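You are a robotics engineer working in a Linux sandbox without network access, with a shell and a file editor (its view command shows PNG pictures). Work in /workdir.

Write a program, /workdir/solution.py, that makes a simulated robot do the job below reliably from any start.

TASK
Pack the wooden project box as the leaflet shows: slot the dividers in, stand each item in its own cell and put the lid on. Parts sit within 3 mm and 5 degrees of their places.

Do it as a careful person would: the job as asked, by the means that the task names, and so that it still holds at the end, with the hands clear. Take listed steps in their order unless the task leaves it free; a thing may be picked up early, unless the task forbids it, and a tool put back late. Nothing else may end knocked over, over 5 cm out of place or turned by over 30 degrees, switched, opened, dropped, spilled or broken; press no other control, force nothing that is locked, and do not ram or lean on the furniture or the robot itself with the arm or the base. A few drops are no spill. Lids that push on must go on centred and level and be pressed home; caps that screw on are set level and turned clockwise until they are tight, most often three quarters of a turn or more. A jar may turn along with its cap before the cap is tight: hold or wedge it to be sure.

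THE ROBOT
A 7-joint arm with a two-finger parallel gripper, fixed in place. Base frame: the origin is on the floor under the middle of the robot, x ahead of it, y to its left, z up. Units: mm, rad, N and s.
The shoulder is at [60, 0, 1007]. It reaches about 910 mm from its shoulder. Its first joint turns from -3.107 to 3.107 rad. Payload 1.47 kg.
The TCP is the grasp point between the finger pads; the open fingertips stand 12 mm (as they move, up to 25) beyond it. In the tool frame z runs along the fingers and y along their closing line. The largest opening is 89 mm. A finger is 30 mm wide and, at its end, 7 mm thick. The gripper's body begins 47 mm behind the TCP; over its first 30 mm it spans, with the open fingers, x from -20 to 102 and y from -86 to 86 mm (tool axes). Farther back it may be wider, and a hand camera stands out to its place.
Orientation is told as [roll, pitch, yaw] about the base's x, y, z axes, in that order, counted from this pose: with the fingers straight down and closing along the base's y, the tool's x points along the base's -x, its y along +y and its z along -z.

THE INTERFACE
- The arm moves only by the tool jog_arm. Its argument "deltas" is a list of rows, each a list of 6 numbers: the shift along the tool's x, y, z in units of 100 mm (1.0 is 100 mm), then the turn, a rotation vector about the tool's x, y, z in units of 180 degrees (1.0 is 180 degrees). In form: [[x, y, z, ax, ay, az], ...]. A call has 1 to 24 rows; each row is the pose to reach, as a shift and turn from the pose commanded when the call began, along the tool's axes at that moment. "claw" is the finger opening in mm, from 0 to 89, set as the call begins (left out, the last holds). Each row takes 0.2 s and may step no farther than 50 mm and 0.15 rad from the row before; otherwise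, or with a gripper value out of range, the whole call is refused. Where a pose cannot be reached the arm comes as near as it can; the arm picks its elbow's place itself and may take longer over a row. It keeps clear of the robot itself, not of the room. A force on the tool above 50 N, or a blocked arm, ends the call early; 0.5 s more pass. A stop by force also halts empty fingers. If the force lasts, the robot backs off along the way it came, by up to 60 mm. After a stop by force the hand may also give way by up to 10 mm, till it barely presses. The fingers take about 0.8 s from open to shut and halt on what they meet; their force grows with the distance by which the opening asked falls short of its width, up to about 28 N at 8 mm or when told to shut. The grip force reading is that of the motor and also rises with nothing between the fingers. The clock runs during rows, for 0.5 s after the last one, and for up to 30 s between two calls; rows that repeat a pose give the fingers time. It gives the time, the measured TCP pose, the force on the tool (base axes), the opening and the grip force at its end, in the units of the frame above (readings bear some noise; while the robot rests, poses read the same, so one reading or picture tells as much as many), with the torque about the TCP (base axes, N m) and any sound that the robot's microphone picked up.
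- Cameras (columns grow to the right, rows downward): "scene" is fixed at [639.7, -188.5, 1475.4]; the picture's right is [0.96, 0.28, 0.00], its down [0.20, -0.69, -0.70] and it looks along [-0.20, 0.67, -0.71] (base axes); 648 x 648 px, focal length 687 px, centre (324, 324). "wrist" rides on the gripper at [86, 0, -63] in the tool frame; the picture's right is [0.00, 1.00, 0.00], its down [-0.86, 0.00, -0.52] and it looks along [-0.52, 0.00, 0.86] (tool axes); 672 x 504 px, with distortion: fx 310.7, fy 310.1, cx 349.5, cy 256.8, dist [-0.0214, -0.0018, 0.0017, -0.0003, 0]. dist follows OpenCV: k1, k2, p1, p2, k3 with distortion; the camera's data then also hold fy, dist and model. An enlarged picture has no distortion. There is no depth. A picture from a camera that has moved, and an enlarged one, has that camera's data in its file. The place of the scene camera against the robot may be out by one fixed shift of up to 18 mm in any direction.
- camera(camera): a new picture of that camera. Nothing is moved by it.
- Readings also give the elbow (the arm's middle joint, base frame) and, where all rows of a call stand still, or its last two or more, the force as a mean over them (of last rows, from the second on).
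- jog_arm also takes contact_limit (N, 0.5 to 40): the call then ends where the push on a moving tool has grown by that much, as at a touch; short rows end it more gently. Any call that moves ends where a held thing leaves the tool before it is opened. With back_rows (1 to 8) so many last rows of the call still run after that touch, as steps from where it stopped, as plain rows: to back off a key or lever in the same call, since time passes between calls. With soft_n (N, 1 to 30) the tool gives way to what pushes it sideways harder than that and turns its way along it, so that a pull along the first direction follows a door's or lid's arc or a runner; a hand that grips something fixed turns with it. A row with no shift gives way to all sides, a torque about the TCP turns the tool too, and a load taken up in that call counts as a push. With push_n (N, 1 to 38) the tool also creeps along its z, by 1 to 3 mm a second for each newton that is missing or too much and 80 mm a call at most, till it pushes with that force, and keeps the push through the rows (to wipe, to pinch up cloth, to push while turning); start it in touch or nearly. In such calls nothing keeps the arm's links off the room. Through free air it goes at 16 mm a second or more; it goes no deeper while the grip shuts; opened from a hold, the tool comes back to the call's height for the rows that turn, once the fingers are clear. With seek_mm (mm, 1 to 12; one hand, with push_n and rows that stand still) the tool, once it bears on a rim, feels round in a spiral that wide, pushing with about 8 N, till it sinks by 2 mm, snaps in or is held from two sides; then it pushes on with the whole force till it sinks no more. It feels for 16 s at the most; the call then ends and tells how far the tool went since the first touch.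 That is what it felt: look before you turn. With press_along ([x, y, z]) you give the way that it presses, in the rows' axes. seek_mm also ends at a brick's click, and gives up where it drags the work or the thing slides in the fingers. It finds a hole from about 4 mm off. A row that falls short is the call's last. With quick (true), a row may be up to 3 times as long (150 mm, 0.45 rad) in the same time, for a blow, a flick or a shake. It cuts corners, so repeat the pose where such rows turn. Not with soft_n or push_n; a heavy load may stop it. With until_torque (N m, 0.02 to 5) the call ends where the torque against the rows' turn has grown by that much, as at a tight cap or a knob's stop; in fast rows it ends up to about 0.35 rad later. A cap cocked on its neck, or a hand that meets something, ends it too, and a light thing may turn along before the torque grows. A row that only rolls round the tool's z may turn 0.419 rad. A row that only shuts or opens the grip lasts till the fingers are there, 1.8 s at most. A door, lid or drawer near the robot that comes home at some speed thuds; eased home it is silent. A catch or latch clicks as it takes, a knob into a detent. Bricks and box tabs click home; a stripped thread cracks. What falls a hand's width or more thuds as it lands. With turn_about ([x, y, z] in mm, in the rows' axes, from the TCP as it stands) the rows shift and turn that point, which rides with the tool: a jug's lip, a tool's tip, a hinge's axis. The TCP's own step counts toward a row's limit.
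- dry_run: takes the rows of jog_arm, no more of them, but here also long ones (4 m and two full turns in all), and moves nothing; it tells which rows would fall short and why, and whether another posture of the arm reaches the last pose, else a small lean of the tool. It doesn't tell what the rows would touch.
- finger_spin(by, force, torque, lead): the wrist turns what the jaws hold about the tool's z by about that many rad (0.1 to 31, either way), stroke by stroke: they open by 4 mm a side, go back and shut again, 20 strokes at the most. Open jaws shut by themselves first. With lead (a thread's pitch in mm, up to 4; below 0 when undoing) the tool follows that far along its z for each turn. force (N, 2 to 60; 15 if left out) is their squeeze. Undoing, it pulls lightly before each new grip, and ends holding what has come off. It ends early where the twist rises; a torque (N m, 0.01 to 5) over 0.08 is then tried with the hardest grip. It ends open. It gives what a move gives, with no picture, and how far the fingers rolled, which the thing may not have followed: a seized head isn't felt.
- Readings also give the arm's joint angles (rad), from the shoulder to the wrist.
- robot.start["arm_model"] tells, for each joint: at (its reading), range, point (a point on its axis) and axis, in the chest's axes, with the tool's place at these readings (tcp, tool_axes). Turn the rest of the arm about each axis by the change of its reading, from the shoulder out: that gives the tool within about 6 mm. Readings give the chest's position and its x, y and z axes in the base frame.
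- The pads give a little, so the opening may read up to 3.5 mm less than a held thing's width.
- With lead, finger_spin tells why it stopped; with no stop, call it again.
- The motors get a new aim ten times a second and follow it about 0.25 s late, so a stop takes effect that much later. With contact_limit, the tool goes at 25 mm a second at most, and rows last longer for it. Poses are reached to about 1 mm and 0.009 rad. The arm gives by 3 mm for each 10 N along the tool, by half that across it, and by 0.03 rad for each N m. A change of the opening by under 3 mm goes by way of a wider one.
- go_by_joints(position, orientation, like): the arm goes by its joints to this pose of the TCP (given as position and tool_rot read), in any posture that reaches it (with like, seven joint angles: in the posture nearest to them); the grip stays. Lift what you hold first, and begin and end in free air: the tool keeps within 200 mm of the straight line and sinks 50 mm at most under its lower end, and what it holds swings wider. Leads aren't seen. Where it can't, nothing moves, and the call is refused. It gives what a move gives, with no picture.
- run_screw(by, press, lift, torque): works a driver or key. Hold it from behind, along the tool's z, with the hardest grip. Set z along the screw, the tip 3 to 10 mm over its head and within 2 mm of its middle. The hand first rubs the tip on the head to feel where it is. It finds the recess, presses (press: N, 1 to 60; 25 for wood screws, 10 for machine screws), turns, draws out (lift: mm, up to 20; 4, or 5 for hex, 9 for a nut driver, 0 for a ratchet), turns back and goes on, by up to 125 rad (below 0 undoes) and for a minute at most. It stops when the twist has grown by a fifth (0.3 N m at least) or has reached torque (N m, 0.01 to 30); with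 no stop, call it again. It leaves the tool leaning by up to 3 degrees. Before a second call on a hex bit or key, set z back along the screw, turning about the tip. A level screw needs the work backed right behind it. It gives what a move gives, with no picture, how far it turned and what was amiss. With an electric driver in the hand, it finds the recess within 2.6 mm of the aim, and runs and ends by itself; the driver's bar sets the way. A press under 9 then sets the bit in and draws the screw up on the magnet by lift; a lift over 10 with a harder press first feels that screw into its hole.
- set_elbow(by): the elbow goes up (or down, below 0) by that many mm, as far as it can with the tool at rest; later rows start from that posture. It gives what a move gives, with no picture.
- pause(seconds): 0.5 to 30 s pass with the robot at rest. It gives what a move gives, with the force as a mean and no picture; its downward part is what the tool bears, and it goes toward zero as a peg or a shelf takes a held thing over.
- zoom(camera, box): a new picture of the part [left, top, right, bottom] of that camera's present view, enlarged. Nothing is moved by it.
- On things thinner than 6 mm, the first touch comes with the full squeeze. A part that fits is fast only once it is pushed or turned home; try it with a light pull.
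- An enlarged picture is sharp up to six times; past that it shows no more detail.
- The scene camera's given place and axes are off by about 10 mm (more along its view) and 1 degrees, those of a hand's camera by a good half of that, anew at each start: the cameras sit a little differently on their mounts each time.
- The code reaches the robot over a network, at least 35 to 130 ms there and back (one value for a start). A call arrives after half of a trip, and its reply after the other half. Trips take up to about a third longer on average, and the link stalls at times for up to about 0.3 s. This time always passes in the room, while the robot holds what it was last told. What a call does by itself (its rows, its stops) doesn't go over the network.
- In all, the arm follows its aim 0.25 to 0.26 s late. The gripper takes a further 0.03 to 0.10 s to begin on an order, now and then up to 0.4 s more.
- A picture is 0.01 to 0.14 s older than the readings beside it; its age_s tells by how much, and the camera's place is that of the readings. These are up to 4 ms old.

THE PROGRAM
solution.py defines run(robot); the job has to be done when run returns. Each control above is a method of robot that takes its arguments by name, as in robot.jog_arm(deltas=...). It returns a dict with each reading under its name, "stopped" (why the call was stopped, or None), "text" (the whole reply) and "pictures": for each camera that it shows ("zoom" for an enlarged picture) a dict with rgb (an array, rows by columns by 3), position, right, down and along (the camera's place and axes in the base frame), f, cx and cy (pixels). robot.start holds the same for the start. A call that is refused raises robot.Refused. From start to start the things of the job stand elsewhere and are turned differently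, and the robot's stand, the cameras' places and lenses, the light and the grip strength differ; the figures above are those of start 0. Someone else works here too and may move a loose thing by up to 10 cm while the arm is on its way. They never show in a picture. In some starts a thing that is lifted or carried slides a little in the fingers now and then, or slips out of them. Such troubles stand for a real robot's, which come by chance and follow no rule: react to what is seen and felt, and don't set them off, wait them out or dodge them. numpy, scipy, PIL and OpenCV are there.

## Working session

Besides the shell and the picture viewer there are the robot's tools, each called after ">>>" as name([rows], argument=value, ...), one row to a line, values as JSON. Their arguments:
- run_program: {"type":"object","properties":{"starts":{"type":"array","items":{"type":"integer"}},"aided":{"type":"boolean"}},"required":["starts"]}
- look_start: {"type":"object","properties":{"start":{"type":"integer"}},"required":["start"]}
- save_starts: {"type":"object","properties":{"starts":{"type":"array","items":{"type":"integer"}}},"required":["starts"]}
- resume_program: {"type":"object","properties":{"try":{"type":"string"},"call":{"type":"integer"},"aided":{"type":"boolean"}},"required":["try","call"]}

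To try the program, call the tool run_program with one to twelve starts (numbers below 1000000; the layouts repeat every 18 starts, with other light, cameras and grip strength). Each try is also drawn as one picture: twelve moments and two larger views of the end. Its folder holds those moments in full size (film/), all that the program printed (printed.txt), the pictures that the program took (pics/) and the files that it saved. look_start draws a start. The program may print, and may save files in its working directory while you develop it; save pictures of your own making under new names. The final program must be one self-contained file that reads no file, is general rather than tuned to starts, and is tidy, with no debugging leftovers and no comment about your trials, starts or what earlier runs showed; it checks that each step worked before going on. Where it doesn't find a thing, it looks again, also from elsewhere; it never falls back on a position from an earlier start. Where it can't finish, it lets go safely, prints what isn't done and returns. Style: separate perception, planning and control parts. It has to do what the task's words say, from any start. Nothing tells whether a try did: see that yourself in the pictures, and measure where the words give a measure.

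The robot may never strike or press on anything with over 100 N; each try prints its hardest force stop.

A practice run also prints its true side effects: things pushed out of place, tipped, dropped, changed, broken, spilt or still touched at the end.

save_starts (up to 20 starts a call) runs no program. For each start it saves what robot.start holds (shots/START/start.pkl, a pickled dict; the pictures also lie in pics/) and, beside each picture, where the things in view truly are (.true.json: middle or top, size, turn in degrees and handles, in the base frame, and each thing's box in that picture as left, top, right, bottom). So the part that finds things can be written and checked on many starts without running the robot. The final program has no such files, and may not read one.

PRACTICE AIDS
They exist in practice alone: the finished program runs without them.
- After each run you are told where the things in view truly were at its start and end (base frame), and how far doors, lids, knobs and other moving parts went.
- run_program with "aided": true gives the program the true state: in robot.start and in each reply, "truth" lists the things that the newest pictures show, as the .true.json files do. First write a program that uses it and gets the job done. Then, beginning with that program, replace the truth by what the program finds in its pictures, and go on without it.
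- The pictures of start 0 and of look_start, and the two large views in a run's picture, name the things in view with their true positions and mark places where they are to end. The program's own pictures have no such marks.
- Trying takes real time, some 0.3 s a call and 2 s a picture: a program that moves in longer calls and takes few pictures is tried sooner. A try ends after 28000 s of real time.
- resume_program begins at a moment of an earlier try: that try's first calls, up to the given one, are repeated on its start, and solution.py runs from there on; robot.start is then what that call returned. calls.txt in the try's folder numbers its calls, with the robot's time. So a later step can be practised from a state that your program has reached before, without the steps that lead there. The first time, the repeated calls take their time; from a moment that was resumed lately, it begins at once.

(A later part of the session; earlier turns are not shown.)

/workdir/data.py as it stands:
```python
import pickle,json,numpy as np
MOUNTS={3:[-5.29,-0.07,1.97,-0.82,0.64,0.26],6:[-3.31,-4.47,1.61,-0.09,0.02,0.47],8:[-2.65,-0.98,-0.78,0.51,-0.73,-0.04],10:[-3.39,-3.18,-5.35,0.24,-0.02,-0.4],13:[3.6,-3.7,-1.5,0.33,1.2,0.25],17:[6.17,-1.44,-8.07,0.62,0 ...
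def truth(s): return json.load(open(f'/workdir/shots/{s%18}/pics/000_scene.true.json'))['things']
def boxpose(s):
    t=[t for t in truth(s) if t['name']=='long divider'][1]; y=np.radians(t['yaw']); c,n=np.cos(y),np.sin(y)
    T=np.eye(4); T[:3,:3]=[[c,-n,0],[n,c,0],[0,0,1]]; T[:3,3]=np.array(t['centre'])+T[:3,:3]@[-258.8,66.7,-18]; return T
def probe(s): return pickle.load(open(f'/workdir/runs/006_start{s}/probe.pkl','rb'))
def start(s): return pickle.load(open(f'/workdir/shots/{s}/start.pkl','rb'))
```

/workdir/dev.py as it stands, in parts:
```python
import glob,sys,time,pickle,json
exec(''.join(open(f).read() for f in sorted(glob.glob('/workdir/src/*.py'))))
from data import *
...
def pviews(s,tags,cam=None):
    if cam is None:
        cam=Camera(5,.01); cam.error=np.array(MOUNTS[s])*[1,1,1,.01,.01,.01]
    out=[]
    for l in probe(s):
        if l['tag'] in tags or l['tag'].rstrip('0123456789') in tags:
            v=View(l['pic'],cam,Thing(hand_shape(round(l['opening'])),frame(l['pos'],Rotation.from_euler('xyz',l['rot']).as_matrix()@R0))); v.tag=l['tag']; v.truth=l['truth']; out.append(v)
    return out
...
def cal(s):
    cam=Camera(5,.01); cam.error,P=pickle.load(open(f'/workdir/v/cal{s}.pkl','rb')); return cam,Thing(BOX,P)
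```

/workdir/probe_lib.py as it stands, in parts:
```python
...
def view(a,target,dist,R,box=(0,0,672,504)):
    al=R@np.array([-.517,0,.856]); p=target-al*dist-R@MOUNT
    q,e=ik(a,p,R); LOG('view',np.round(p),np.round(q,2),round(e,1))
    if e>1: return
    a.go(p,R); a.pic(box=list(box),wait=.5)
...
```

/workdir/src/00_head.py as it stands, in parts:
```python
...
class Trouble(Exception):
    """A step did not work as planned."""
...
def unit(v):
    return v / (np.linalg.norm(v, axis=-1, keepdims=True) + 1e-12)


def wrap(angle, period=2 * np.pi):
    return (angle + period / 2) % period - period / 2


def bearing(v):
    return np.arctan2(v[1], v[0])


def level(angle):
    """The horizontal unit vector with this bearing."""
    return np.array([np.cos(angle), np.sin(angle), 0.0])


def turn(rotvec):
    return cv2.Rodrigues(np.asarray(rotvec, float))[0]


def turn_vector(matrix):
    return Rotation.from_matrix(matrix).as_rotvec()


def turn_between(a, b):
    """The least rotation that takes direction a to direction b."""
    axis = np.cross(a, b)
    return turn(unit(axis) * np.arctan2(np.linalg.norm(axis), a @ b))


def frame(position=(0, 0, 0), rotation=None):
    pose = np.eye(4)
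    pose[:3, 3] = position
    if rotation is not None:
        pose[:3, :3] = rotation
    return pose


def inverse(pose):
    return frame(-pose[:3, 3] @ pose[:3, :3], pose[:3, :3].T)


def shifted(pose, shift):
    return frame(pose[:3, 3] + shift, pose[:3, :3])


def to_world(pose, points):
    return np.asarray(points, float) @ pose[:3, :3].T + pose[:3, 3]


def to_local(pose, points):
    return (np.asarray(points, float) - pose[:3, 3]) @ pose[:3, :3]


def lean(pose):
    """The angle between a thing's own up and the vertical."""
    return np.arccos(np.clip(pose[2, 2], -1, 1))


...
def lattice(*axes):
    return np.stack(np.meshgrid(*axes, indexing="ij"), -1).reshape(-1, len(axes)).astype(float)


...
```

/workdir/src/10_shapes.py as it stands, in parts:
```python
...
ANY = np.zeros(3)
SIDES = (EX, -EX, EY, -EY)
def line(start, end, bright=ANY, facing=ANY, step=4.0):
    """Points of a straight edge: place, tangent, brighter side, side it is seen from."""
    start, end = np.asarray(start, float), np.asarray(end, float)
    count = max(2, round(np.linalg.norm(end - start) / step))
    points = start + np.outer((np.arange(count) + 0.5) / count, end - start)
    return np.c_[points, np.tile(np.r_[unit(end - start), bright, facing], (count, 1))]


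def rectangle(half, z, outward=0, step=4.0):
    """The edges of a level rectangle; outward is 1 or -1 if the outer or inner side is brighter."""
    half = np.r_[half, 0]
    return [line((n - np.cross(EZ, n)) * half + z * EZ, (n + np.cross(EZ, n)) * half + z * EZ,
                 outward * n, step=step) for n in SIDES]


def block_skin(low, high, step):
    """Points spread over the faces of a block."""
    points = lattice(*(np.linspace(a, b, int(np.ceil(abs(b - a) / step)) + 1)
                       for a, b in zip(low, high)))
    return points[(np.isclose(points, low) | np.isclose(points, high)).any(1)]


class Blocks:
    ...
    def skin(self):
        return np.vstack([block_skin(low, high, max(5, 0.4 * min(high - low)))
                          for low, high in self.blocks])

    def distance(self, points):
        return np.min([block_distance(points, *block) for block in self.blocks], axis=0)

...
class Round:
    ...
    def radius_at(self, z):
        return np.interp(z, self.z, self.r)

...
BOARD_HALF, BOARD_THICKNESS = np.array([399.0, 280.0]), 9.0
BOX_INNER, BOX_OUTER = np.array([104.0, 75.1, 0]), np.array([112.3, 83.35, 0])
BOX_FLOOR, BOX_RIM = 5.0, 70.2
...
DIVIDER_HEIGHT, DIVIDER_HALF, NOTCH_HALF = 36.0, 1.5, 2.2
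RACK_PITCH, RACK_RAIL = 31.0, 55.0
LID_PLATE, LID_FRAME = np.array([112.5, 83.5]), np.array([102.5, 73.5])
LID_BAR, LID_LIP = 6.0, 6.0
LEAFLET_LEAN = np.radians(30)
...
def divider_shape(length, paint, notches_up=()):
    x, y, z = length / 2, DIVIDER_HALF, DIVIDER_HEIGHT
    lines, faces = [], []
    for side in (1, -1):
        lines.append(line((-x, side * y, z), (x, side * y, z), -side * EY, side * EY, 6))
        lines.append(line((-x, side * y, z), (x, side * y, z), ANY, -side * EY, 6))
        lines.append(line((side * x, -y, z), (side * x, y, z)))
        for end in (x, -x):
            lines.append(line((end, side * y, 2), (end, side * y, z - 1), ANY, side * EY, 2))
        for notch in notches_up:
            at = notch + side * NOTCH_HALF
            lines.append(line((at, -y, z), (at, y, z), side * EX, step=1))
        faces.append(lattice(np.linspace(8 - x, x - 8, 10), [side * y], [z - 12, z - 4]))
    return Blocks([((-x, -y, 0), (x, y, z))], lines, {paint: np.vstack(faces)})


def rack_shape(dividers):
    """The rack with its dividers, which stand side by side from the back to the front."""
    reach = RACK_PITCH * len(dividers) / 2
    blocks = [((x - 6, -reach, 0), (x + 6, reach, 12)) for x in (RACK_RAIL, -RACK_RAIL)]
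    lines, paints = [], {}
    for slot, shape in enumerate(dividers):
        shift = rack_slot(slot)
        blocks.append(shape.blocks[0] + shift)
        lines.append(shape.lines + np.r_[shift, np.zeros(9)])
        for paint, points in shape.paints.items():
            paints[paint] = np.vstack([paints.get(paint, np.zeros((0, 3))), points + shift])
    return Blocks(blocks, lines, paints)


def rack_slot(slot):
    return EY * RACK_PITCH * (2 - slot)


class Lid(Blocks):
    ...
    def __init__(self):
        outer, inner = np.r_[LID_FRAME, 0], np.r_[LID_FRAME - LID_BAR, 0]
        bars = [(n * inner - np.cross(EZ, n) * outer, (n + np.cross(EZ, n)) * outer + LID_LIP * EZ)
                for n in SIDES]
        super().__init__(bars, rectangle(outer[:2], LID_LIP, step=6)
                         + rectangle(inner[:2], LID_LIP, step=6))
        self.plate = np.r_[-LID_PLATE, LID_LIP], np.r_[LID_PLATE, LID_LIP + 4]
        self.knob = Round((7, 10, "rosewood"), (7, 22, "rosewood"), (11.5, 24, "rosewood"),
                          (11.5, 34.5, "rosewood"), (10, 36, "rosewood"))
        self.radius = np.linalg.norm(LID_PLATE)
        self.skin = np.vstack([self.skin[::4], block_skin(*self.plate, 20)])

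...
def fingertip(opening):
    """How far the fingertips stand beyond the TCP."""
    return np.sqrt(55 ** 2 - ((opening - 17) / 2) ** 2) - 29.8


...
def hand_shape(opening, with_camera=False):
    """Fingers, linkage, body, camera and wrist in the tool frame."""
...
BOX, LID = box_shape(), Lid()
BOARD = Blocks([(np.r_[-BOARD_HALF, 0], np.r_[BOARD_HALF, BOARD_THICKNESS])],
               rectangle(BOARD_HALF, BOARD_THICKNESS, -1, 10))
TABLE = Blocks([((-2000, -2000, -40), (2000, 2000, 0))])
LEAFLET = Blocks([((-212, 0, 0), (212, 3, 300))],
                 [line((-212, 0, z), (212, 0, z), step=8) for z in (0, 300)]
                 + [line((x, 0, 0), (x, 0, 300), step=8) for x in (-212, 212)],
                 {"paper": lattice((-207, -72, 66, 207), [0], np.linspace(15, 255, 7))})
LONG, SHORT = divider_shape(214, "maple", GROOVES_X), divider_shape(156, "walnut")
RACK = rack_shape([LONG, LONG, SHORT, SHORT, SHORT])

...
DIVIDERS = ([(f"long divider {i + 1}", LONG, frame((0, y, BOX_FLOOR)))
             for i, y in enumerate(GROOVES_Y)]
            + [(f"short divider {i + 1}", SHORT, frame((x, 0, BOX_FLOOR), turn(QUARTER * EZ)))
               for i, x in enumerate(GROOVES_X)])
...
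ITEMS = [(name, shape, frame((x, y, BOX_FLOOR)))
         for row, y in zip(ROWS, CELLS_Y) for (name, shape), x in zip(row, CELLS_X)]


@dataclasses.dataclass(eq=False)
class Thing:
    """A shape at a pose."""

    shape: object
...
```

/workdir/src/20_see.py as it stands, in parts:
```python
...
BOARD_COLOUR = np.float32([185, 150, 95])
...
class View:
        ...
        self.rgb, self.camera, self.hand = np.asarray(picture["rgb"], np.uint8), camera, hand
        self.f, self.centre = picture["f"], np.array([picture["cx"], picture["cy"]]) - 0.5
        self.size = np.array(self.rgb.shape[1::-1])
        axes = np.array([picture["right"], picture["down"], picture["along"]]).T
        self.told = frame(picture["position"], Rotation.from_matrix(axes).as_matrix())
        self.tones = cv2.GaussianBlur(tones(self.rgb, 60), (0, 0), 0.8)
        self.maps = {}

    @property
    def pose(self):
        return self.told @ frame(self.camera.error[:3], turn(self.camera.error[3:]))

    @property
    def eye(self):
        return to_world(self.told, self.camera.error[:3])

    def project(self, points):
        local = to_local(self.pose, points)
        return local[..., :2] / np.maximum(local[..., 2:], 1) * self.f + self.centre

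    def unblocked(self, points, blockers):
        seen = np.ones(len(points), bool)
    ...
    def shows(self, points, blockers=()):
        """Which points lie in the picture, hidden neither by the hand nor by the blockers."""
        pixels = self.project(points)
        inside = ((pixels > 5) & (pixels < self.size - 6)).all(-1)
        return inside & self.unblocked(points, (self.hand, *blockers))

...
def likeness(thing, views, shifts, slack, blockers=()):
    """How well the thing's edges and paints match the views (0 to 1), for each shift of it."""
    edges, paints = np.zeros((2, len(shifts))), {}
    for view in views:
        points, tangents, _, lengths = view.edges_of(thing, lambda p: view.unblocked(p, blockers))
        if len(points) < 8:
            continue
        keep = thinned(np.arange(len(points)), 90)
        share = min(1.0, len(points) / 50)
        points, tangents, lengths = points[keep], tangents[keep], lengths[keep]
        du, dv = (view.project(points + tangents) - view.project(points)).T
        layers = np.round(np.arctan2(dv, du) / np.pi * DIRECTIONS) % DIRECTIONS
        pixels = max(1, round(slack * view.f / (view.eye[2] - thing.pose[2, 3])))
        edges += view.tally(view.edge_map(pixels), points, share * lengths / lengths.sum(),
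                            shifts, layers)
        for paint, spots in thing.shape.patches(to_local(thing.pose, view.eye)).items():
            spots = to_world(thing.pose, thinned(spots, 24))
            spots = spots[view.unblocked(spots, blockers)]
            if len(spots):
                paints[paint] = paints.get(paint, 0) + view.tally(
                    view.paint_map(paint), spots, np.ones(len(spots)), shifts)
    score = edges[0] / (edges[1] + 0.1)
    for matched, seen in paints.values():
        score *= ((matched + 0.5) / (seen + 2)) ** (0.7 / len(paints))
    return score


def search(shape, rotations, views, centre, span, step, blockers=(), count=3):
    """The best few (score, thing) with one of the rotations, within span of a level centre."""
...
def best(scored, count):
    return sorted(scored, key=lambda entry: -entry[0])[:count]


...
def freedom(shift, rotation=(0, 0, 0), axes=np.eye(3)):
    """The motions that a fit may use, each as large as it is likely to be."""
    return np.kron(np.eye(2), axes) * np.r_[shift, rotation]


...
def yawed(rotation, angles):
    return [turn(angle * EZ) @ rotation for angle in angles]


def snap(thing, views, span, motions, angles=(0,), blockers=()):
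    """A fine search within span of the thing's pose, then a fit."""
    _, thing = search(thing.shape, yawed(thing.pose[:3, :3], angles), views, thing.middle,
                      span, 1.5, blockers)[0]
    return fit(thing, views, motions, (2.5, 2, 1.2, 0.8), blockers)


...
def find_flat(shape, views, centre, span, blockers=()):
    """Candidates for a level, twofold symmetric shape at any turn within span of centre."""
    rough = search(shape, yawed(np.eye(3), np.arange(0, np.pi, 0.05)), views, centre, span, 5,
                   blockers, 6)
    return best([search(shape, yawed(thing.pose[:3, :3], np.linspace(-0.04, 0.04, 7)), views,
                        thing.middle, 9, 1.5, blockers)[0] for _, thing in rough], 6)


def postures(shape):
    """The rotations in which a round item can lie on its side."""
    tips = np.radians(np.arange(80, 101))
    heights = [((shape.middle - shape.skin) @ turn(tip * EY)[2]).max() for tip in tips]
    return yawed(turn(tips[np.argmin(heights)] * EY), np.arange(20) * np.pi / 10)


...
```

View /workdir/v/a.png

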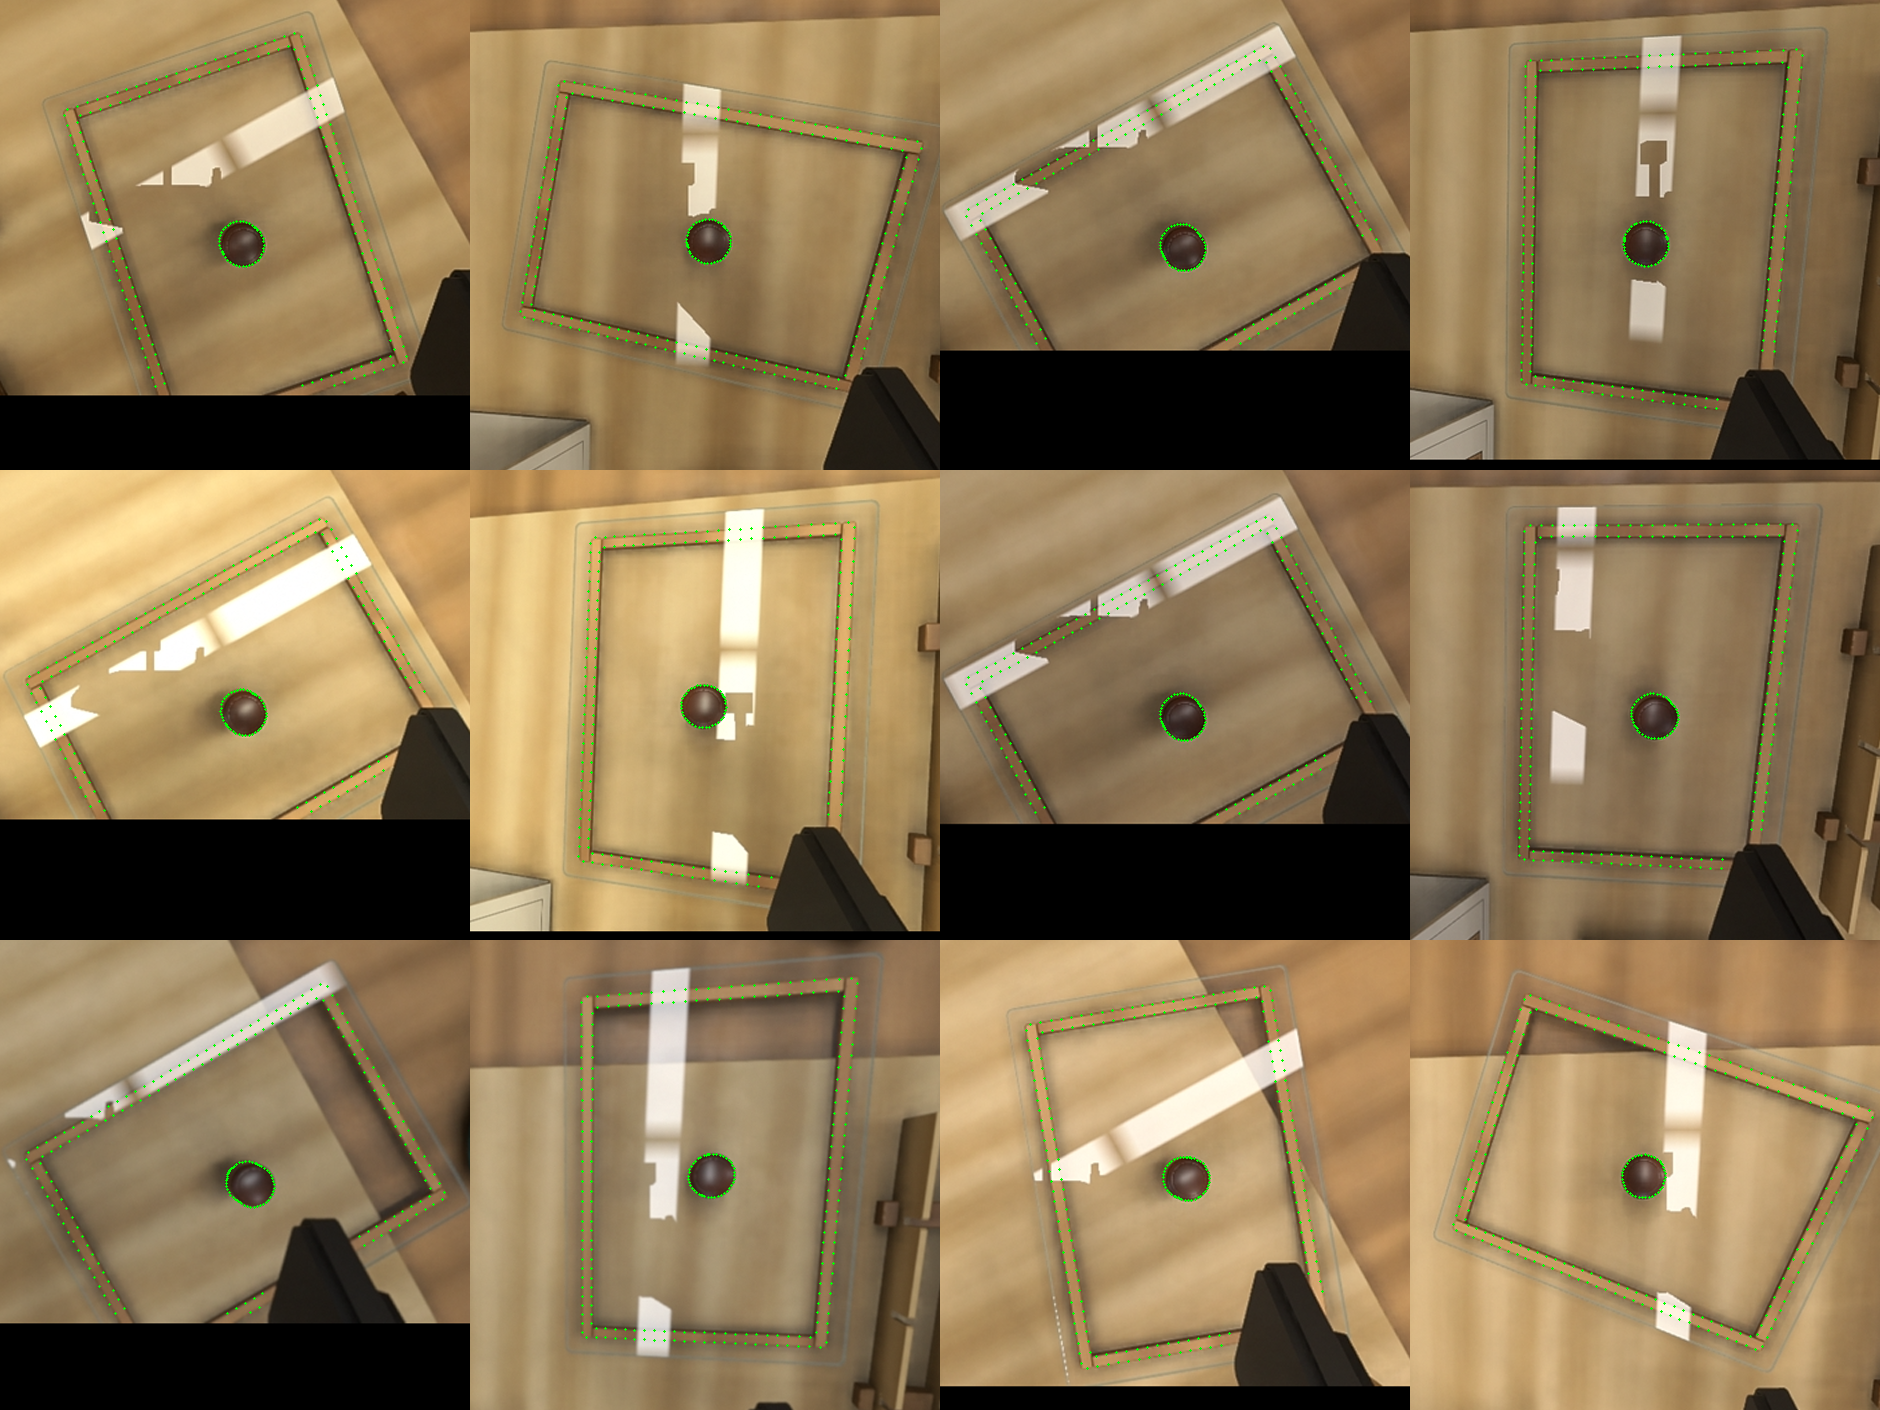

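```bash
cd /workdir && python3 - <<'E'
p='src/10_shapes.py'; s=open(p).read()
s=s.replace('''def block_skin(''','''def ridge(start, end, outward, step=6.0):
    """A top edge. Where the side under it shows, the top is the brighter of the two."""
    return [line(start, end, -outward, outward, step), line(start, end, ANY, -outward, step)]


def block_skin(''')
s=s.replace('''        lines.append(line((-x, side * y, z), (x, side * y, z), -side * EY, side * EY, 6))
        lines.append(line((-x, side * y, z), (x, side * y, z), ANY, -side * EY, 6))
''','''        lines += ridge((-x, side * y, z), (x, side * y, z), side * EY)
''')
s=s.replace('''        bars = [(n * inner - np.cross(EZ, n) * outer, (n + np.cross(EZ, n)) * outer + LID_LIP * EZ)
                for n in SIDES]
        super().__init__(bars, rectangle(outer[:2], LID_LIP, step=6)
                         + rectangle(inner[:2], LID_LIP, step=6))
''','''        bars, lines, top = [], [], LID_LIP * EZ
        for n in SIDES:
            t = np.cross(EZ, n)
            bars.append((n * inner - t * outer, (n + t) * outer + top))
            lines += ridge((n - t) * outer + top, (n + t) * outer + top, n)
            lines += ridge((n - t) * inner + top, (n + t) * inner + top, -n)
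        super().__init__(bars, lines)
''')
s=s.replace("LID_BAR, LID_LIP = 6.0, 6.0","LID_BAR, LID_LIP = 6.0, 5.0")
s=s.replace("max(5, 0.4 * min(high - low))","max(3, 0.43 * min(high - low))")
s=s.replace('''    reach = RACK_PITCH * len(dividers) / 2
''','''    reach = RACK_PITCH * 2.5
''').replace("RACK = rack_shape([LONG, LONG, SHORT, SHORT, SHORT])","RACK, EMPTY_RACK = rack_shape([LONG, LONG, SHORT, SHORT, SHORT]), rack_shape([])")
s=s.replace('''

@dataclasses.dataclass(eq=False)
class Thing''','''
PARTS = {name: (shape, place) for name, shape, place in
         DIVIDERS + ITEMS + [("lid", LID, frame((0, 0, BOX_RIM - LID_LIP)))]}


@dataclasses.dataclass(eq=False)
class Thing''').replace("CELLS_X)]\n\nPARTS","CELLS_X)]\nPARTS")
s=s.replace('''    def distance(self, points):
        return self.shape.distance(to_local''','''    @property
    def skin(self):
        return to_world(self.pose, self.shape.skin)

    def distance(self, points):
        return self.shape.distance(to_local''')
open(p,'w').write(s)

p='src/20_see.py'; s=open(p).read()
s=s.replace("** (0.7 / len(paints))","** (0.7 / np.sqrt(len(paints)))")
s=s[:s.index('def postures')]+'''def rise(shape, rotation):
    """How high a shape's middle is over its lowest point."""
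    return ((shape.middle - shape.skin) @ rotation[2]).max()


def lying(shape):
    """The rotation of a round item that lies on its side, its top toward x."""
    return min((turn(np.radians(tip) * EY) for tip in range(80, 101)),
               key=lambda rotation: rise(shape, rotation))


def quality(thing, views, blockers=()):
    return likeness(thing, views, np.zeros((1, 3)), 1.0, blockers)[0]


SURE = 0.42
ON_THE_FLOOR = freedom((3, 3, 0.3), (0, 0, 0.03))
ANY_MOTION = freedom((3, 3, 3), (0.08, 0.08, 0.08))


class Scene:
    """What is known of the things on the table."""

    def __init__(self):
        self.things = {}

    def __getitem__(self, name):
        return self.things[name]

    def others(self, *names):
        return [thing for name, thing in self.things.items() if name not in names]

    def blockers(self, name, point):
        """The things near the point that could hide the named one."""
        return [thing for thing in self.others(name, "board", "table", "lid", "leaflet")
                if np.linalg.norm(thing.middle - point) < thing.shape.radius + 70]

    def place_of(self, name):
        return self["box"].pose @ PARTS[name][1]

    def in_box(self, point):
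        return (abs(to_local(self["box"].pose, point)[:2]) < BOX_INNER[:2]).all()

    def floor_at(self, point):
        """The height of the table, board or box floor under the point."""
        if self.in_box(point):
            return self["box"].pose[2, 3] + BOX_FLOOR
        board = self["board"].pose
        return board[2, 3] + BOARD_THICKNESS * (abs(to_local(board, point)[:2]) < BOARD_HALF).all()

    def balance(self, camera, views):
        """Sets the camera's colour balance by the board round the box."""
        ring = to_world(self["box"].pose, lattice(range(-300, 161, 12), range(-200, 121, 12), [0]))
        colours = [view.rgb[tuple(view.project(ring[view.shows(ring, [self["box"]])])
                                  .astype(int).T[::-1])] for view in views]
        camera.gain = BOARD_COLOUR / np.float32(np.median(np.vstack(colours), axis=0) + 1)

    def find_furniture(self, views):
        """Finds the board under the box and the leaflet behind it."""
        box = self["box"].pose
        _, board = search(BOARD, [box[:3, :3]], views, box[:3, 3] - BOARD.middle, 240, 4)[0]
        self.things["board"], _ = snap(board, views, 6, freedom((3, 3, 0)))
        self.things["table"] = Thing(TABLE, self["board"].pose)
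        leaning = box[:3, :3] @ turn(-LEAFLET_LEAN * EX)
        behind = to_world(box, 2 * BOX_OUTER * EY) + leaning @ LEAFLET.middle
        _, self.things["leaflet"] = search(LEAFLET, [leaning], views, behind, 160, 4)[0]

    def find_rack(self, views):
        box = self["box"].pose
        found = [search(RACK, yawed(box[:3, :3], np.arange(4) * QUARTER), views,
                        to_world(box, spot + RACK.middle), 110, 3)[0]
                 for spot in lattice(range(-300, 301, 150), range(-150, 151, 150), [0])]
        rack, _ = snap(best(found, 1)[0][1], views, 9, ON_THE_FLOOR, np.linspace(-0.1, 0.1, 9))
        if quality(rack, views) > 0.8 * SURE:
            self.things["rack"] = Thing(EMPTY_RACK, rack.pose)
            for slot, (name, shape, _) in enumerate(DIVIDERS):
                self.things[name] = Thing(shape, rack.pose @ frame(rack_slot(slot)))

    def sweep(self, shape, rotations, views, height):
        """The best (score, thing) in each square of the table, its middle at a height over it."""
        board, found = self["board"], []
        grid = board.middle + lattice(range(-600, 601, 100), range(-600, 601, 100), [height])
        for spot in grid[(abs(to_local(board.pose, grid)[:, :2]) < BOARD_HALF + 140).all(1)]:
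            corners = spot + lattice((-50, 0, 50), (-50, 0, 50), [0])
            seeing = [view for view in views if view.shows(corners).any()]
            for floor in {self.floor_at(corner) for corner in corners} if seeing else ():
                found += search(shape, rotations, seeing, np.r_[spot[:2], floor + height], 51, 3,
                                count=1)
        return found

    def guesses(self, name, views):
        """Yields groups of rough poses for a part, the likelier ways of resting first."""
        shape = PARTS[name][0]
        if shape is LID:
            knobs = self.sweep(LID.knob, [np.eye(3)], views, LID.knob.middle[2])
            yield [find_flat(LID, views, knob.pose[:3, 3] + LID.middle, 5)[0]
                   for _, knob in best(knobs, 6)]
        elif shape.is_round:
            yield self.sweep(shape, [np.eye(3)], views, shape.middle[2])
            yield self.sweep(shape, yawed(lying(shape), np.arange(16) * np.pi / 8), views,
                             rise(shape, lying(shape)))

    def refine(self, name, thing, views, span):
        """The (quality, thing) after fitting it to the views, within span of its pose."""
        blockers = self.blockers(name, thing.middle)
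        upright = lean(thing.pose) < 0.02
        angles = np.linspace(-1, 1, 5) * 8 / thing.shape.radius
        thing, _ = snap(thing, views, span, ON_THE_FLOOR if upright else ANY_MOTION,
                        (0,) if upright and thing.shape.is_round else angles, blockers)
        return quality(thing, views, blockers), thing

    def find(self, name, views):
        """Searches the views for a part; tells whether it is there."""
        found = [(0, None)]
        for guesses in self.guesses(name, views):
            found = best(found + [self.refine(name, thing, views, 3)
                                  for _, thing in best(guesses, 4)], 1)
            if found[0][0] > 1.15 * SURE:
                break
        score, thing = found[0]
        LOG("find", name, score, thing and WHERE(self, thing))  #D
        if score > 0.85 * SURE:
            self.things[name] = thing
        return score > 0.85 * SURE

'''
open(p,'w').write(s)
E
cat > src/30_plan.py <<'E'

# ----------------------------------------------------------------------------------------
# Planning: reach, clearance, routes, viewpoints and grasps
# ----------------------------------------------------------------------------------------

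TOOL_AT_REST = np.diag([-1.0, 1.0, -1.0])
CAMERA_ON_TOOL = frame((86, 0, -63), [[0, -0.8557, -0.5175], [1, 0, 0], [0, -0.5175, 0.8557]])
HOVER = 85.0


def fingers_down(heading):
    """The tool's rotation with the fingers down and the camera's side toward the heading."""
    return turn((heading + np.pi) * EZ) @ TOOL_AT_REST


def tilt_and_heading(pose):
    tilt = turn_between(-EZ, pose[:3, 2])
    return turn_vector(tilt), bearing(tilt.T @ pose[:3, 0])


def clearance(points, obstacles, enough=30.0):
    """The least distance between the points and the obstacles, up to enough."""
    least, squares = enough, (points * points).sum(1)
    for thing in obstacles:
        middle = thing.middle
        near = squares - points @ (2 * middle) < (thing.shape.radius + least) ** 2 - middle @ middle
        if near.any():
            least = min(least, thing.distance(points[near]).min())
    return least


def way_out(pose):
    """The steepest way along which the fingers can leave what lies between them."""
    return unit(EZ - pose[2, 1] * pose[:3, 1])


class Kinematics:
    """The arm with its elbow up, from the robot's own model."""

    def __init__(self, start):
        model, chest = start["arm_model"], np.array(start["chest position"])
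        self.at, self.limits = np.array(model["at"]), np.array(model["range"])
        self.axes, self.points = unit(np.array(model["axis"])), model["point"] + chest
        self.tcp, self.tool = model["tcp"] + chest, np.array(model["tool_axes"]).T
        self.shoulder = self.points[1]

    def azimuth(self, point):
        return bearing(point - self.shoulder)

    def twist(self, pose):
        """How far the camera's side is turned from facing outward."""
        return wrap(tilt_and_heading(pose)[1] - self.azimuth(pose[:3, 3]))

    def forward(self, joints):
        """Positions, rotations and Jacobians of the tool for rows of joint angles."""
        rotation, shift = np.tile(np.eye(3), (len(joints), 1, 1)), 0.0
        axes, points = [], []
        for axis, point, angle in zip(self.axes, self.points, (joints - self.at).T):
            axes.append(rotation @ axis)
            points.append(rotation @ point + shift)
            rotation = rotation @ Rotation.from_rotvec(np.outer(angle, axis)).as_matrix()
            shift = points[-1] - rotation @ point
        tcp = rotation @ self.tcp + shift
        jacobian = np.concatenate([np.cross(axes, tcp - points), 250 * np.array(axes)], -1)
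        return tcp, rotation @ self.tool, jacobian.transpose(1, 2, 0)

    def solve(self, poses):
        """Joint angles for the poses, and which of them are within easy reach."""
        poses = np.array(poses)
        joints = np.array([(self.azimuth(pose[:3, 3]), 0.3, 0, 1.5, 0, 1.2, -self.twist(pose))
                           for pose in poses])
        for _ in range(16):
            tcp, rotation, jacobian = self.forward(joints)
            error = np.c_[poses[:, :3, 3] - tcp,
                          250 * turn_vector(poses[:, :3, :3] @ rotation.transpose(0, 2, 1))]
            jacobian[:, :, 2] = 0
            across = jacobian.transpose(0, 2, 1)
            step = np.linalg.solve(across @ jacobian + 50 * np.eye(7), across @ error[..., None])
            joints += step[..., 0] / np.maximum(1, abs(step).max(1) / 0.4)
        inside = ((joints > self.limits[:, 0] + 0.2) & (joints < self.limits[:, 1] - 0.2)).all(1)
        supple = (joints[:, 3] > 0.7) & (abs(joints[:, 4]) < 1.7) & (joints[:, 5] > 0.25)
        return joints, inside & supple & (abs(error).max(1) < 1)


@dataclasses.dataclass
class Grip:
    """A way to hold a shape: the tool's pose in the shape's frame and the width held."""

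    tool: np.ndarray
    width: float
    cost: float


@dataclasses.dataclass
class Stance:
    """The tool's pose at a thing, and how far the fingers may open there."""

    tool: np.ndarray
    opening: float
    cost: float


@dataclasses.dataclass
class Transfer:
    grip: Grip
    pick: Stance
    place: Stance

    @property
    def cost(self):
        return self.grip.cost + self.pick.cost + self.place.cost

    @property
    def target(self):
        return self.place.tool @ inverse(self.grip.tool)


@functools.lru_cache(maxsize=None)
def round_grips(shape):
    """Grips across a round shape, pitched about the closing line, the best first."""
    grips, heights = [], np.arange(shape.z[0] + 0.5, shape.height)
    for pitch, sink in itertools.product(np.radians(range(-180, 180, 10)), (8, 12, 18, 27, 36)):
        rotation = turn(pitch * EY) @ fingers_down(0)
        tool = frame((shape.height - sink) * EZ - 16 * rotation[:, 2], rotation)
        x, _, z = to_local(tool, np.outer(heights, EZ)).T
        touched = shape.radius_at(heights[(abs(x) < 15) & (z > -15) & (z < 24.5)])
        bearing_length = (touched > touched.max(initial=0) - 0.4).sum()
        if bearing_length >= 4 and shape.height - sink > shape.z[0]:
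            cost = 0.5 * abs(pitch) + 0.06 * max(0, 18 - bearing_length) + 0.002 * sink
            grips.append(Grip(tool, 2 * touched.max(), cost))
    return sorted(grips, key=lambda grip: grip.cost)


class Planner:
    def __init__(self, kinematics, scene):
        self.arm, self.scene = kinematics, scene

    def outward(self, point):
        return level(self.arm.azimuth(point))

    def between(self, start, end, shares):
        """Poses on the straight way between two; the camera never swings past the robot."""
        (tilt0, heading0), (tilt1, _) = tilt_and_heading(start), tilt_and_heading(end)
        swing = (wrap(self.arm.azimuth(end[:3, 3]) - self.arm.azimuth(start[:3, 3]))
                 + self.arm.twist(end) - self.arm.twist(start))
        return [frame(start[:3, 3] + share * (end[:3, 3] - start[:3, 3]),
                      turn(tilt0 + share * (tilt1 - tilt0)) @ fingers_down(heading0 + share * swing))
                for share in shares]

    def route(self, start, end, points, obstacles):
        """Waypoints that keep the points, which ride on the tool, clear of the obstacles."""
        def room(pose):
            return clearance(to_world(pose, points), obstacles)

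        def raised(pose, height):
            lift = max(0, height - pose[2, 3])
            ways = [shifted(pose, lift * (EZ - pull * self.outward(pose[:3, 3])))
                    for pull in (0, 0.2, 0.4, 0.7)]
            return ways[self.arm.solve(ways)[1].argmax()]

        wanted, routes = min(20, room(start) - 1, room(end) - 1), []
        for height in min(start[2, 3], end[2, 3]) + np.array([0, 25, 50, 90, 140, 200, 280]):
            stops = [start, raised(start, height), raised(end, height), end]
            poses = [start]
            for a, b in zip(stops, stops[1:]):
                count = int(np.ceil(gap(a, b)[0] / 20 + gap(a, b)[1] / 0.2))
                poses += self.between(a, b, np.linspace(0, 1, count + 1)[1:])
            least = min(map(room, poses))
            routes.append((least, stops[1:]))
            if least >= wanted:
                break
        least, stops = best(routes, 1)[0]
        if least < min(wanted, 4):
            raise Trouble("no clear way for the hand")
        return stops

    def viewpoint(self, target, distance, heading, slant=ANY):
        """A tool pose whose camera looks down at the target, from toward the slant if it can."""
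        poses = []
        for more, back in sorted(itertools.product((0, 40, 80, 140), np.arange(0, 1.3, 0.15)),
                                 key=lambda change: change[0] / 100 + change[1]):
            toward = unit(EZ + slant - back * self.outward(target))
            rotation = fingers_down(heading)
            rotation = turn_between(rotation @ CAMERA_ON_TOOL[:3, 2], -toward) @ rotation
            poses.append(frame(target + (distance + more) * toward
                               - rotation @ CAMERA_ON_TOOL[:3, 3], rotation))
        hand = hand_shape(89, True).skin
        for pose in itertools.compress(poses, self.arm.solve(poses)[1]):
            if clearance(to_world(pose, hand), self.scene.others()) > 22:
                return pose
        return None

    def stance(self, tools, width, spares, obstacles, least, limit=np.inf):
        """The best of the tool poses that is in reach and has room, if it costs under limit."""
        tools = [tool for tool in tools if tool[2, 2] < -0.3 and abs(tool[2, 1]) < 0.5]
        costs = [1.5 * np.arccos(min(1, -tool[2, 2])) ** 2 + 4 * tool[2, 1] ** 2
                 + 0.08 * self.arm.twist(tool) ** 2 for tool in tools]
        if min(costs, default=np.inf) >= limit:
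            return None
        reached = self.arm.solve(tools + [shifted(tool, HOVER * EZ) for tool in tools])[1]
        reached = reached.reshape(2, -1).all(0)
        chosen = None
        for i, spare in itertools.product(np.argsort(costs), spares):
            cost = costs[i] + 0.03 * (spares[0] - spare)
            if not reached[i] or cost >= limit:
                continue
            hand = to_world(tools[i], hand_shape(round(width + spare), True).skin)
            room = clearance(hand, obstacles, 8)
            if room > least:
                rest = [to_world(tools[i], hand_shape(round(width)).skin)]
                rest += [hand + step * way_out(tools[i]) for step in (12, 30, 60)]
                room = clearance(np.vstack(rest), obstacles, room)
            cost += 0.015 * (8 - room) ** 2
            if room > least and cost < limit:
                chosen, limit = Stance(tools[i], width + spare, cost), cost
        return chosen

    def transfer(self, name, grips, targets, spins):
        """The best way to carry a part to one of the targets; it looks the same under the spins."""
        thing, obstacles = self.scene[name], self.scene.others(name)
        spins = [frame(rotation=turn(angle * EZ)) for angle in spins]
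        cramped = self.scene.in_box(thing.middle)
        chosen, limit = None, np.inf
        for grip in grips:
            pick = self.stance([thing.pose @ spin @ grip.tool for spin in spins], grip.width,
                               (12, 7, 4) if cramped else (18, 11), obstacles,
                               -0.8 if cramped else 1.5, limit - grip.cost)
            for target in targets if pick else ():
                place = self.stance([target @ spin @ grip.tool for spin in spins], grip.width,
                                    (10, 6, 3), obstacles,
                                    -0.5 if self.scene.in_box(target[:3, 3]) else 3,
                                    limit - grip.cost - pick.cost)
                if place:
                    chosen = Transfer(grip, pick, place)
                    limit = chosen.cost
        return chosen

    def free_spots(self, name, count=5):
        """Places on the board within easy reach, the roomiest first."""
        board = self.scene["board"]
        grid = lattice(*(np.arange(-half, half, 12) for half in BOARD_HALF), [BOARD_THICKNESS])
        spots = to_world(board.pose, grid)
        room = np.min([thing.distance(spots + 8 * EZ)
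                       for thing in self.scene.others(name, "board", "table")]
                      + [(BOARD_HALF - abs(grid[:, :2])).min(1)], axis=0)
        reach = np.linalg.norm((spots - self.arm.shoulder)[:, :2], axis=1)
        merit = np.minimum(room, 90) - 0.5 * np.maximum(abs(reach - 530) - 100, 0) - reach / 100
        merit[room < 32] = -np.inf
        chosen = []
        while len(chosen) < count and merit.max() > 0:
            chosen.append(spots[merit.argmax()])
            merit[np.linalg.norm(spots - chosen[-1], axis=1) < 50] = -np.inf
        return chosen

    def item_move(self, name):
        """The next move of an item: into its cell, else upright to a free spot, else laid there."""
        thing = self.scene[name]
        shape, spins = thing.shape, np.radians(range(0, 360, 10))
        grips, spots = round_grips(shape), self.free_spots(name)
        straight = [grip for grip in grips if grip.tool[2, 2] < -0.97]
        laid = [frame(spot + rise(shape, rotation) * EZ - rotation @ shape.middle, rotation)
                for spot in spots[:2]
                for rotation in yawed(lying(shape), self.arm.azimuth(spot) + np.array([2, 3, 4, 5, 6]) * np.pi / 4)]
        return (self.transfer(name, straight, [self.scene.place_of(name)], spins)
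                or self.transfer(name, grips, [frame(spot) for spot in spots], spins)
                or self.transfer(name, grips, laid, spins))

    def divider_move(self, name):
        tool = frame((0, 0, DIVIDER_HEIGHT - 21 + fingertip(3)), fingers_down(0))
        return self.transfer(name, [Grip(tool, 2 * DIVIDER_HALF, 0)],
                             [self.scene.place_of(name)], (0, np.pi))

    def lid_move(self):
        grips = [Grip(frame(rotation=turn(spin * EZ)) @ grip.tool, grip.width, grip.cost)
                 for grip in round_grips(LID.knob) if grip.tool[2, 2] < -0.6
                 and to_world(grip.tool, hand_shape(23).skin)[:, 2].min() > LID.plate[1][2] + 1
                 for spin in np.radians(range(0, 180, 15))]
        return self.transfer("lid", grips, [self.scene.place_of("lid")], (0, np.pi))

    def next_move(self, name):
        shape = PARTS[name][0]
        move = (self.lid_move() if shape is LID else
                self.item_move(name) if shape.is_round else self.divider_move(name))
        if move is None:
            raise Trouble("the hand cannot get at it")
        return move

E
cat > devhead.py <<'E'
import sys as _sys, time as _time
def LOG(*a):
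    import numpy as np
    with np.printoptions(precision=2,suppress=True,linewidth=250):
        s=' '.join(f'{x:.2f}' if isinstance(x,(float,np.floating)) else str(x) for x in a)
    if _LOGFILE: print(_N[0],s,file=open(_LOGFILE,'a'))
    else: print(_N[0],s)
def WHERE(scene,t):
    P=inverse(scene['box'].pose)@t.pose
    return f"{P[:3,3].round(1)} lean {np.degrees(lean(P)):.1f} yaw {np.degrees(bearing(P[:3,2] if lean(P)>.5 and t.shape.is_round else P[:3,0])):.1f}"
_LOGFILE=None; _N=[0]
E
python3 - <<'E'
s=open('/workdir/dev.py').read()
s=s.replace("exec(''.join(open(f).read() for f in sorted(glob.glob('/workdir/src/*.py'))))","for _f in ['/workdir/devhead.py']+sorted(glob.glob('/workdir/src/*.py')): exec(compile(open(_f).read(),_f,'exec'))")
open('/workdir/dev.py','w').write(s)
E
cat > k.py <<'E'
from dev import *
for s in map(int,sys.argv[1:]):
    cam,b=cal(s); V=pviews(s,['over','items'],cam); W=Scene(); W.things['box']=b; t=time.time()
    W.balance(cam,V); W.find_furniture(V); W.find_rack(V)
    for n in PARTS:
        if 'divider' not in n: W.find(n,V)
    print(time.time()-t); P=Planner(Kinematics(start(s)),W)
    pickle.dump({n:t.pose for n,t in W.things.items()},open(f'v/world{s}.pkl','wb'))
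    for n in PARTS:
        for k in range(4):
            t=time.time()
            try: m=P.next_move(n)
            except Trouble: print(n,'NO MOVE'); W.things[n]=Thing(W[n].shape,W.place_of(n)); break
            W.things[n]=Thing(W[n].shape,m.target); d=lambda s:f"tilt {np.degrees(np.arccos(-s.tool[2,2].clip(-1,1))):.0f} roll {np.degrees(s.tool[2,1]):.0f} tw {np.degrees(P.arm.twist(s.tool)):.0f} op {s.opening:.0f} c {s.cost:.2f}"
            print(f"  {n:16} w {m.grip.width:.0f} h {to_world(m.grip.tool,[0,0,16])[2]:.0f} | {d(m.pick)} | {d(m.place)} | {WHERE(W,W[n])} {time.time()-t:.1f}s")
            if W.in_box(m.target[:3,3]): break
E
python3 k.py 6
```

```text
0 find red bottle 0.63 [-280.8   44.9   -0.5] lean 0.0 yaw 45.0
0 find orange bottle 0.57 [-444.7 -104.7   -8.8] lean 0.0 yaw 45.0
0 find blue bottle 0.65 [-195.9 -155.8   -0.6] lean 0.0 yaw 45.0
0 find black bottle 0.67 [-344.6   60.7   -0.2] lean 0.0 yaw 45.0
0 find cream spool 0.66 [-224.9   40.9    0.2] lean 0.0 yaw 45.0
0 find green spool 0.76 [-287.7 -179.    -0.5] lean 0.0 yaw 45.0
0 find purple spool 0.67 [-416.    40.6    9.9] lean 91.4 yaw -176.5
0 find teal spool 0.67 [ -83.7 -218.3    0. ] lean 0.0 yaw 45.0
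0 find edge slicker 0.59 [-136.7 -182.1    0. ] lean 0.0 yaw 45.0
0 find beeswax stick 0.77 [-265.5 -106.    -0.1] lean 0.0 yaw 45.0
0 find rivet tin 0.65 [-235.3  -23.9   -0.8] lean 0.0 yaw 45.0
0 find leather stamp 0.58 [ -14.6 -173.7   -0.1] lean 0.0 yaw 45.0
0 find lid 0.54 [275.1  50.1  -0. ] lean 0.0 yaw 179.9
28.530707836151123
  long divider 1   w 3 h 24 | tilt 0 roll 0 tw -69 op 21 c 0.15 | tilt 0 roll 0 tw 87 op 13 c 0.84 | [-0. 25.  5.] lean 0.0 yaw 180.0 0.1s
  long divider 2   w 3 h 24 | tilt 0 roll 0 tw -68 op 21 c 0.15 | tilt 0 roll 0 tw 86 op 13 c 0.84 | [  0. -25.   5.] lean 0.0 yaw 180.0 0.1s
  short divider 1  w 3 h 24 | tilt 0 roll 0 tw -66 op 21 c 0.14 | tilt 0 roll 0 tw -8 op 13 c 0.66 | [-52.   0.   5.] lean 0.0 yaw 90.0 0.0s
  short divider 2  w 3 h 24 | tilt 0 roll 0 tw -65 op 21 c 0.14 | tilt 0 roll 0 tw -3 op 13 c 0.00 | [0. 0. 5.] lean 0.0 yaw 90.0 0.0s
  short divider 3  w 3 h 24 | tilt 0 roll 0 tw -64 op 21 c 0.10 | tilt 0 roll 0 tw 1 op 13 c 0.66 | [52. -0.  5.] lean 0.0 yaw 90.0 0.0s
  red bottle       w 23 h 51 | tilt 10 roll -0 tw -0 op 41 c 0.05 | tilt 10 roll -0 tw -10 op 26 c 1.10 | [-78.  50.   5.] lean 0.0 yaw 90.0 1.0s
  orange bottle    w 23 h 51 | tilt 10 roll -0 tw 3 op 41 c 0.05 | tilt 10 roll -0 tw -5 op 33 c 0.28 | [-26.  50.   5.] lean 0.0 yaw 90.0 0.8s
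  blue bottle      w 23 h 51 | tilt 0 roll 0 tw -1 op 41 c 0.00 | tilt 0 roll 0 tw -1 op 33 c 0.04 | [26. 50.  5.] lean 0.0 yaw 90.0 0.7s
  black bottle     w 32 h 23 | tilt 20 roll -0 tw -4 op 50 c 0.18 | tilt 20 roll -0 tw 28 op 42 c 0.20 | [-206.9 -152.2    0. ] lean 0.0 yaw 145.0 0.7s
  black bottle     w 23 h 51 | tilt 0 roll -0 tw -2 op 41 c 0.00 | tilt 0 roll 0 tw -37 op 26 c 1.03 | [78. 50.  5.] lean 0.0 yaw 50.0 2.1s
  cream spool      w 34 h 48 | tilt 10 roll -0 tw 4 op 52 c 0.05 | tilt 10 roll -0 tw 60 op 44 c 0.94 | [-78.   0.   5.] lean 0.0 yaw 160.0 2.8s
  green spool      w 34 h 48 | tilt 0 roll 0 tw -1 op 52 c 0.00 | tilt 0 roll 0 tw 34 op 44 c 0.38 | [-26.   0.   5.] lean 0.0 yaw 130.0 5.1s
purple spool NO MOVE
  teal spool       w 34 h 48 | tilt 0 roll 0 tw -1 op 52 c 0.00 | tilt 0 roll 0 tw -76 op 44 c 0.49 | [78.  0.  5.] lean 0.0 yaw 10.0 3.9s
  edge slicker     w 18 h 51 | tilt 0 roll 0 tw 4 op 36 c 0.00 | tilt 0 roll 0 tw -11 op 21 c 0.59 | [-78. -50.   5.] lean 0.0 yaw 90.0 1.8s
  beeswax stick    w 32 h 47 | tilt 0 roll 0 tw -5 op 50 c 0.00 | tilt 0 roll 0 tw -6 op 42 c 0.41 | [-26. -50.   5.] lean 0.0 yaw 90.0 3.8s
  rivet tin        w 36 h 46 | tilt 0 roll 0 tw 1 op 54 c 0.00 | tilt 0 roll 0 tw -1 op 42 c 0.73 | [ 26. -50.   5.] lean 0.0 yaw 90.0 3.8s
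  leather stamp    w 18 h 50 | tilt 0 roll 0 tw -1 op 36 c 0.00 | tilt 0 roll 0 tw 4 op 21 c 0.59 | [ 78. -50.   5.] lean 0.0 yaw 90.0 3.9s
  lid              w 23 h 28 | tilt 10 roll -0 tw 4 op 41 c 0.05 | tilt 10 roll -0 tw -18 op 33 c 0.05 | [ 0.   0.  65.2] lean 0.0 yaw -0.0 0.4s
```

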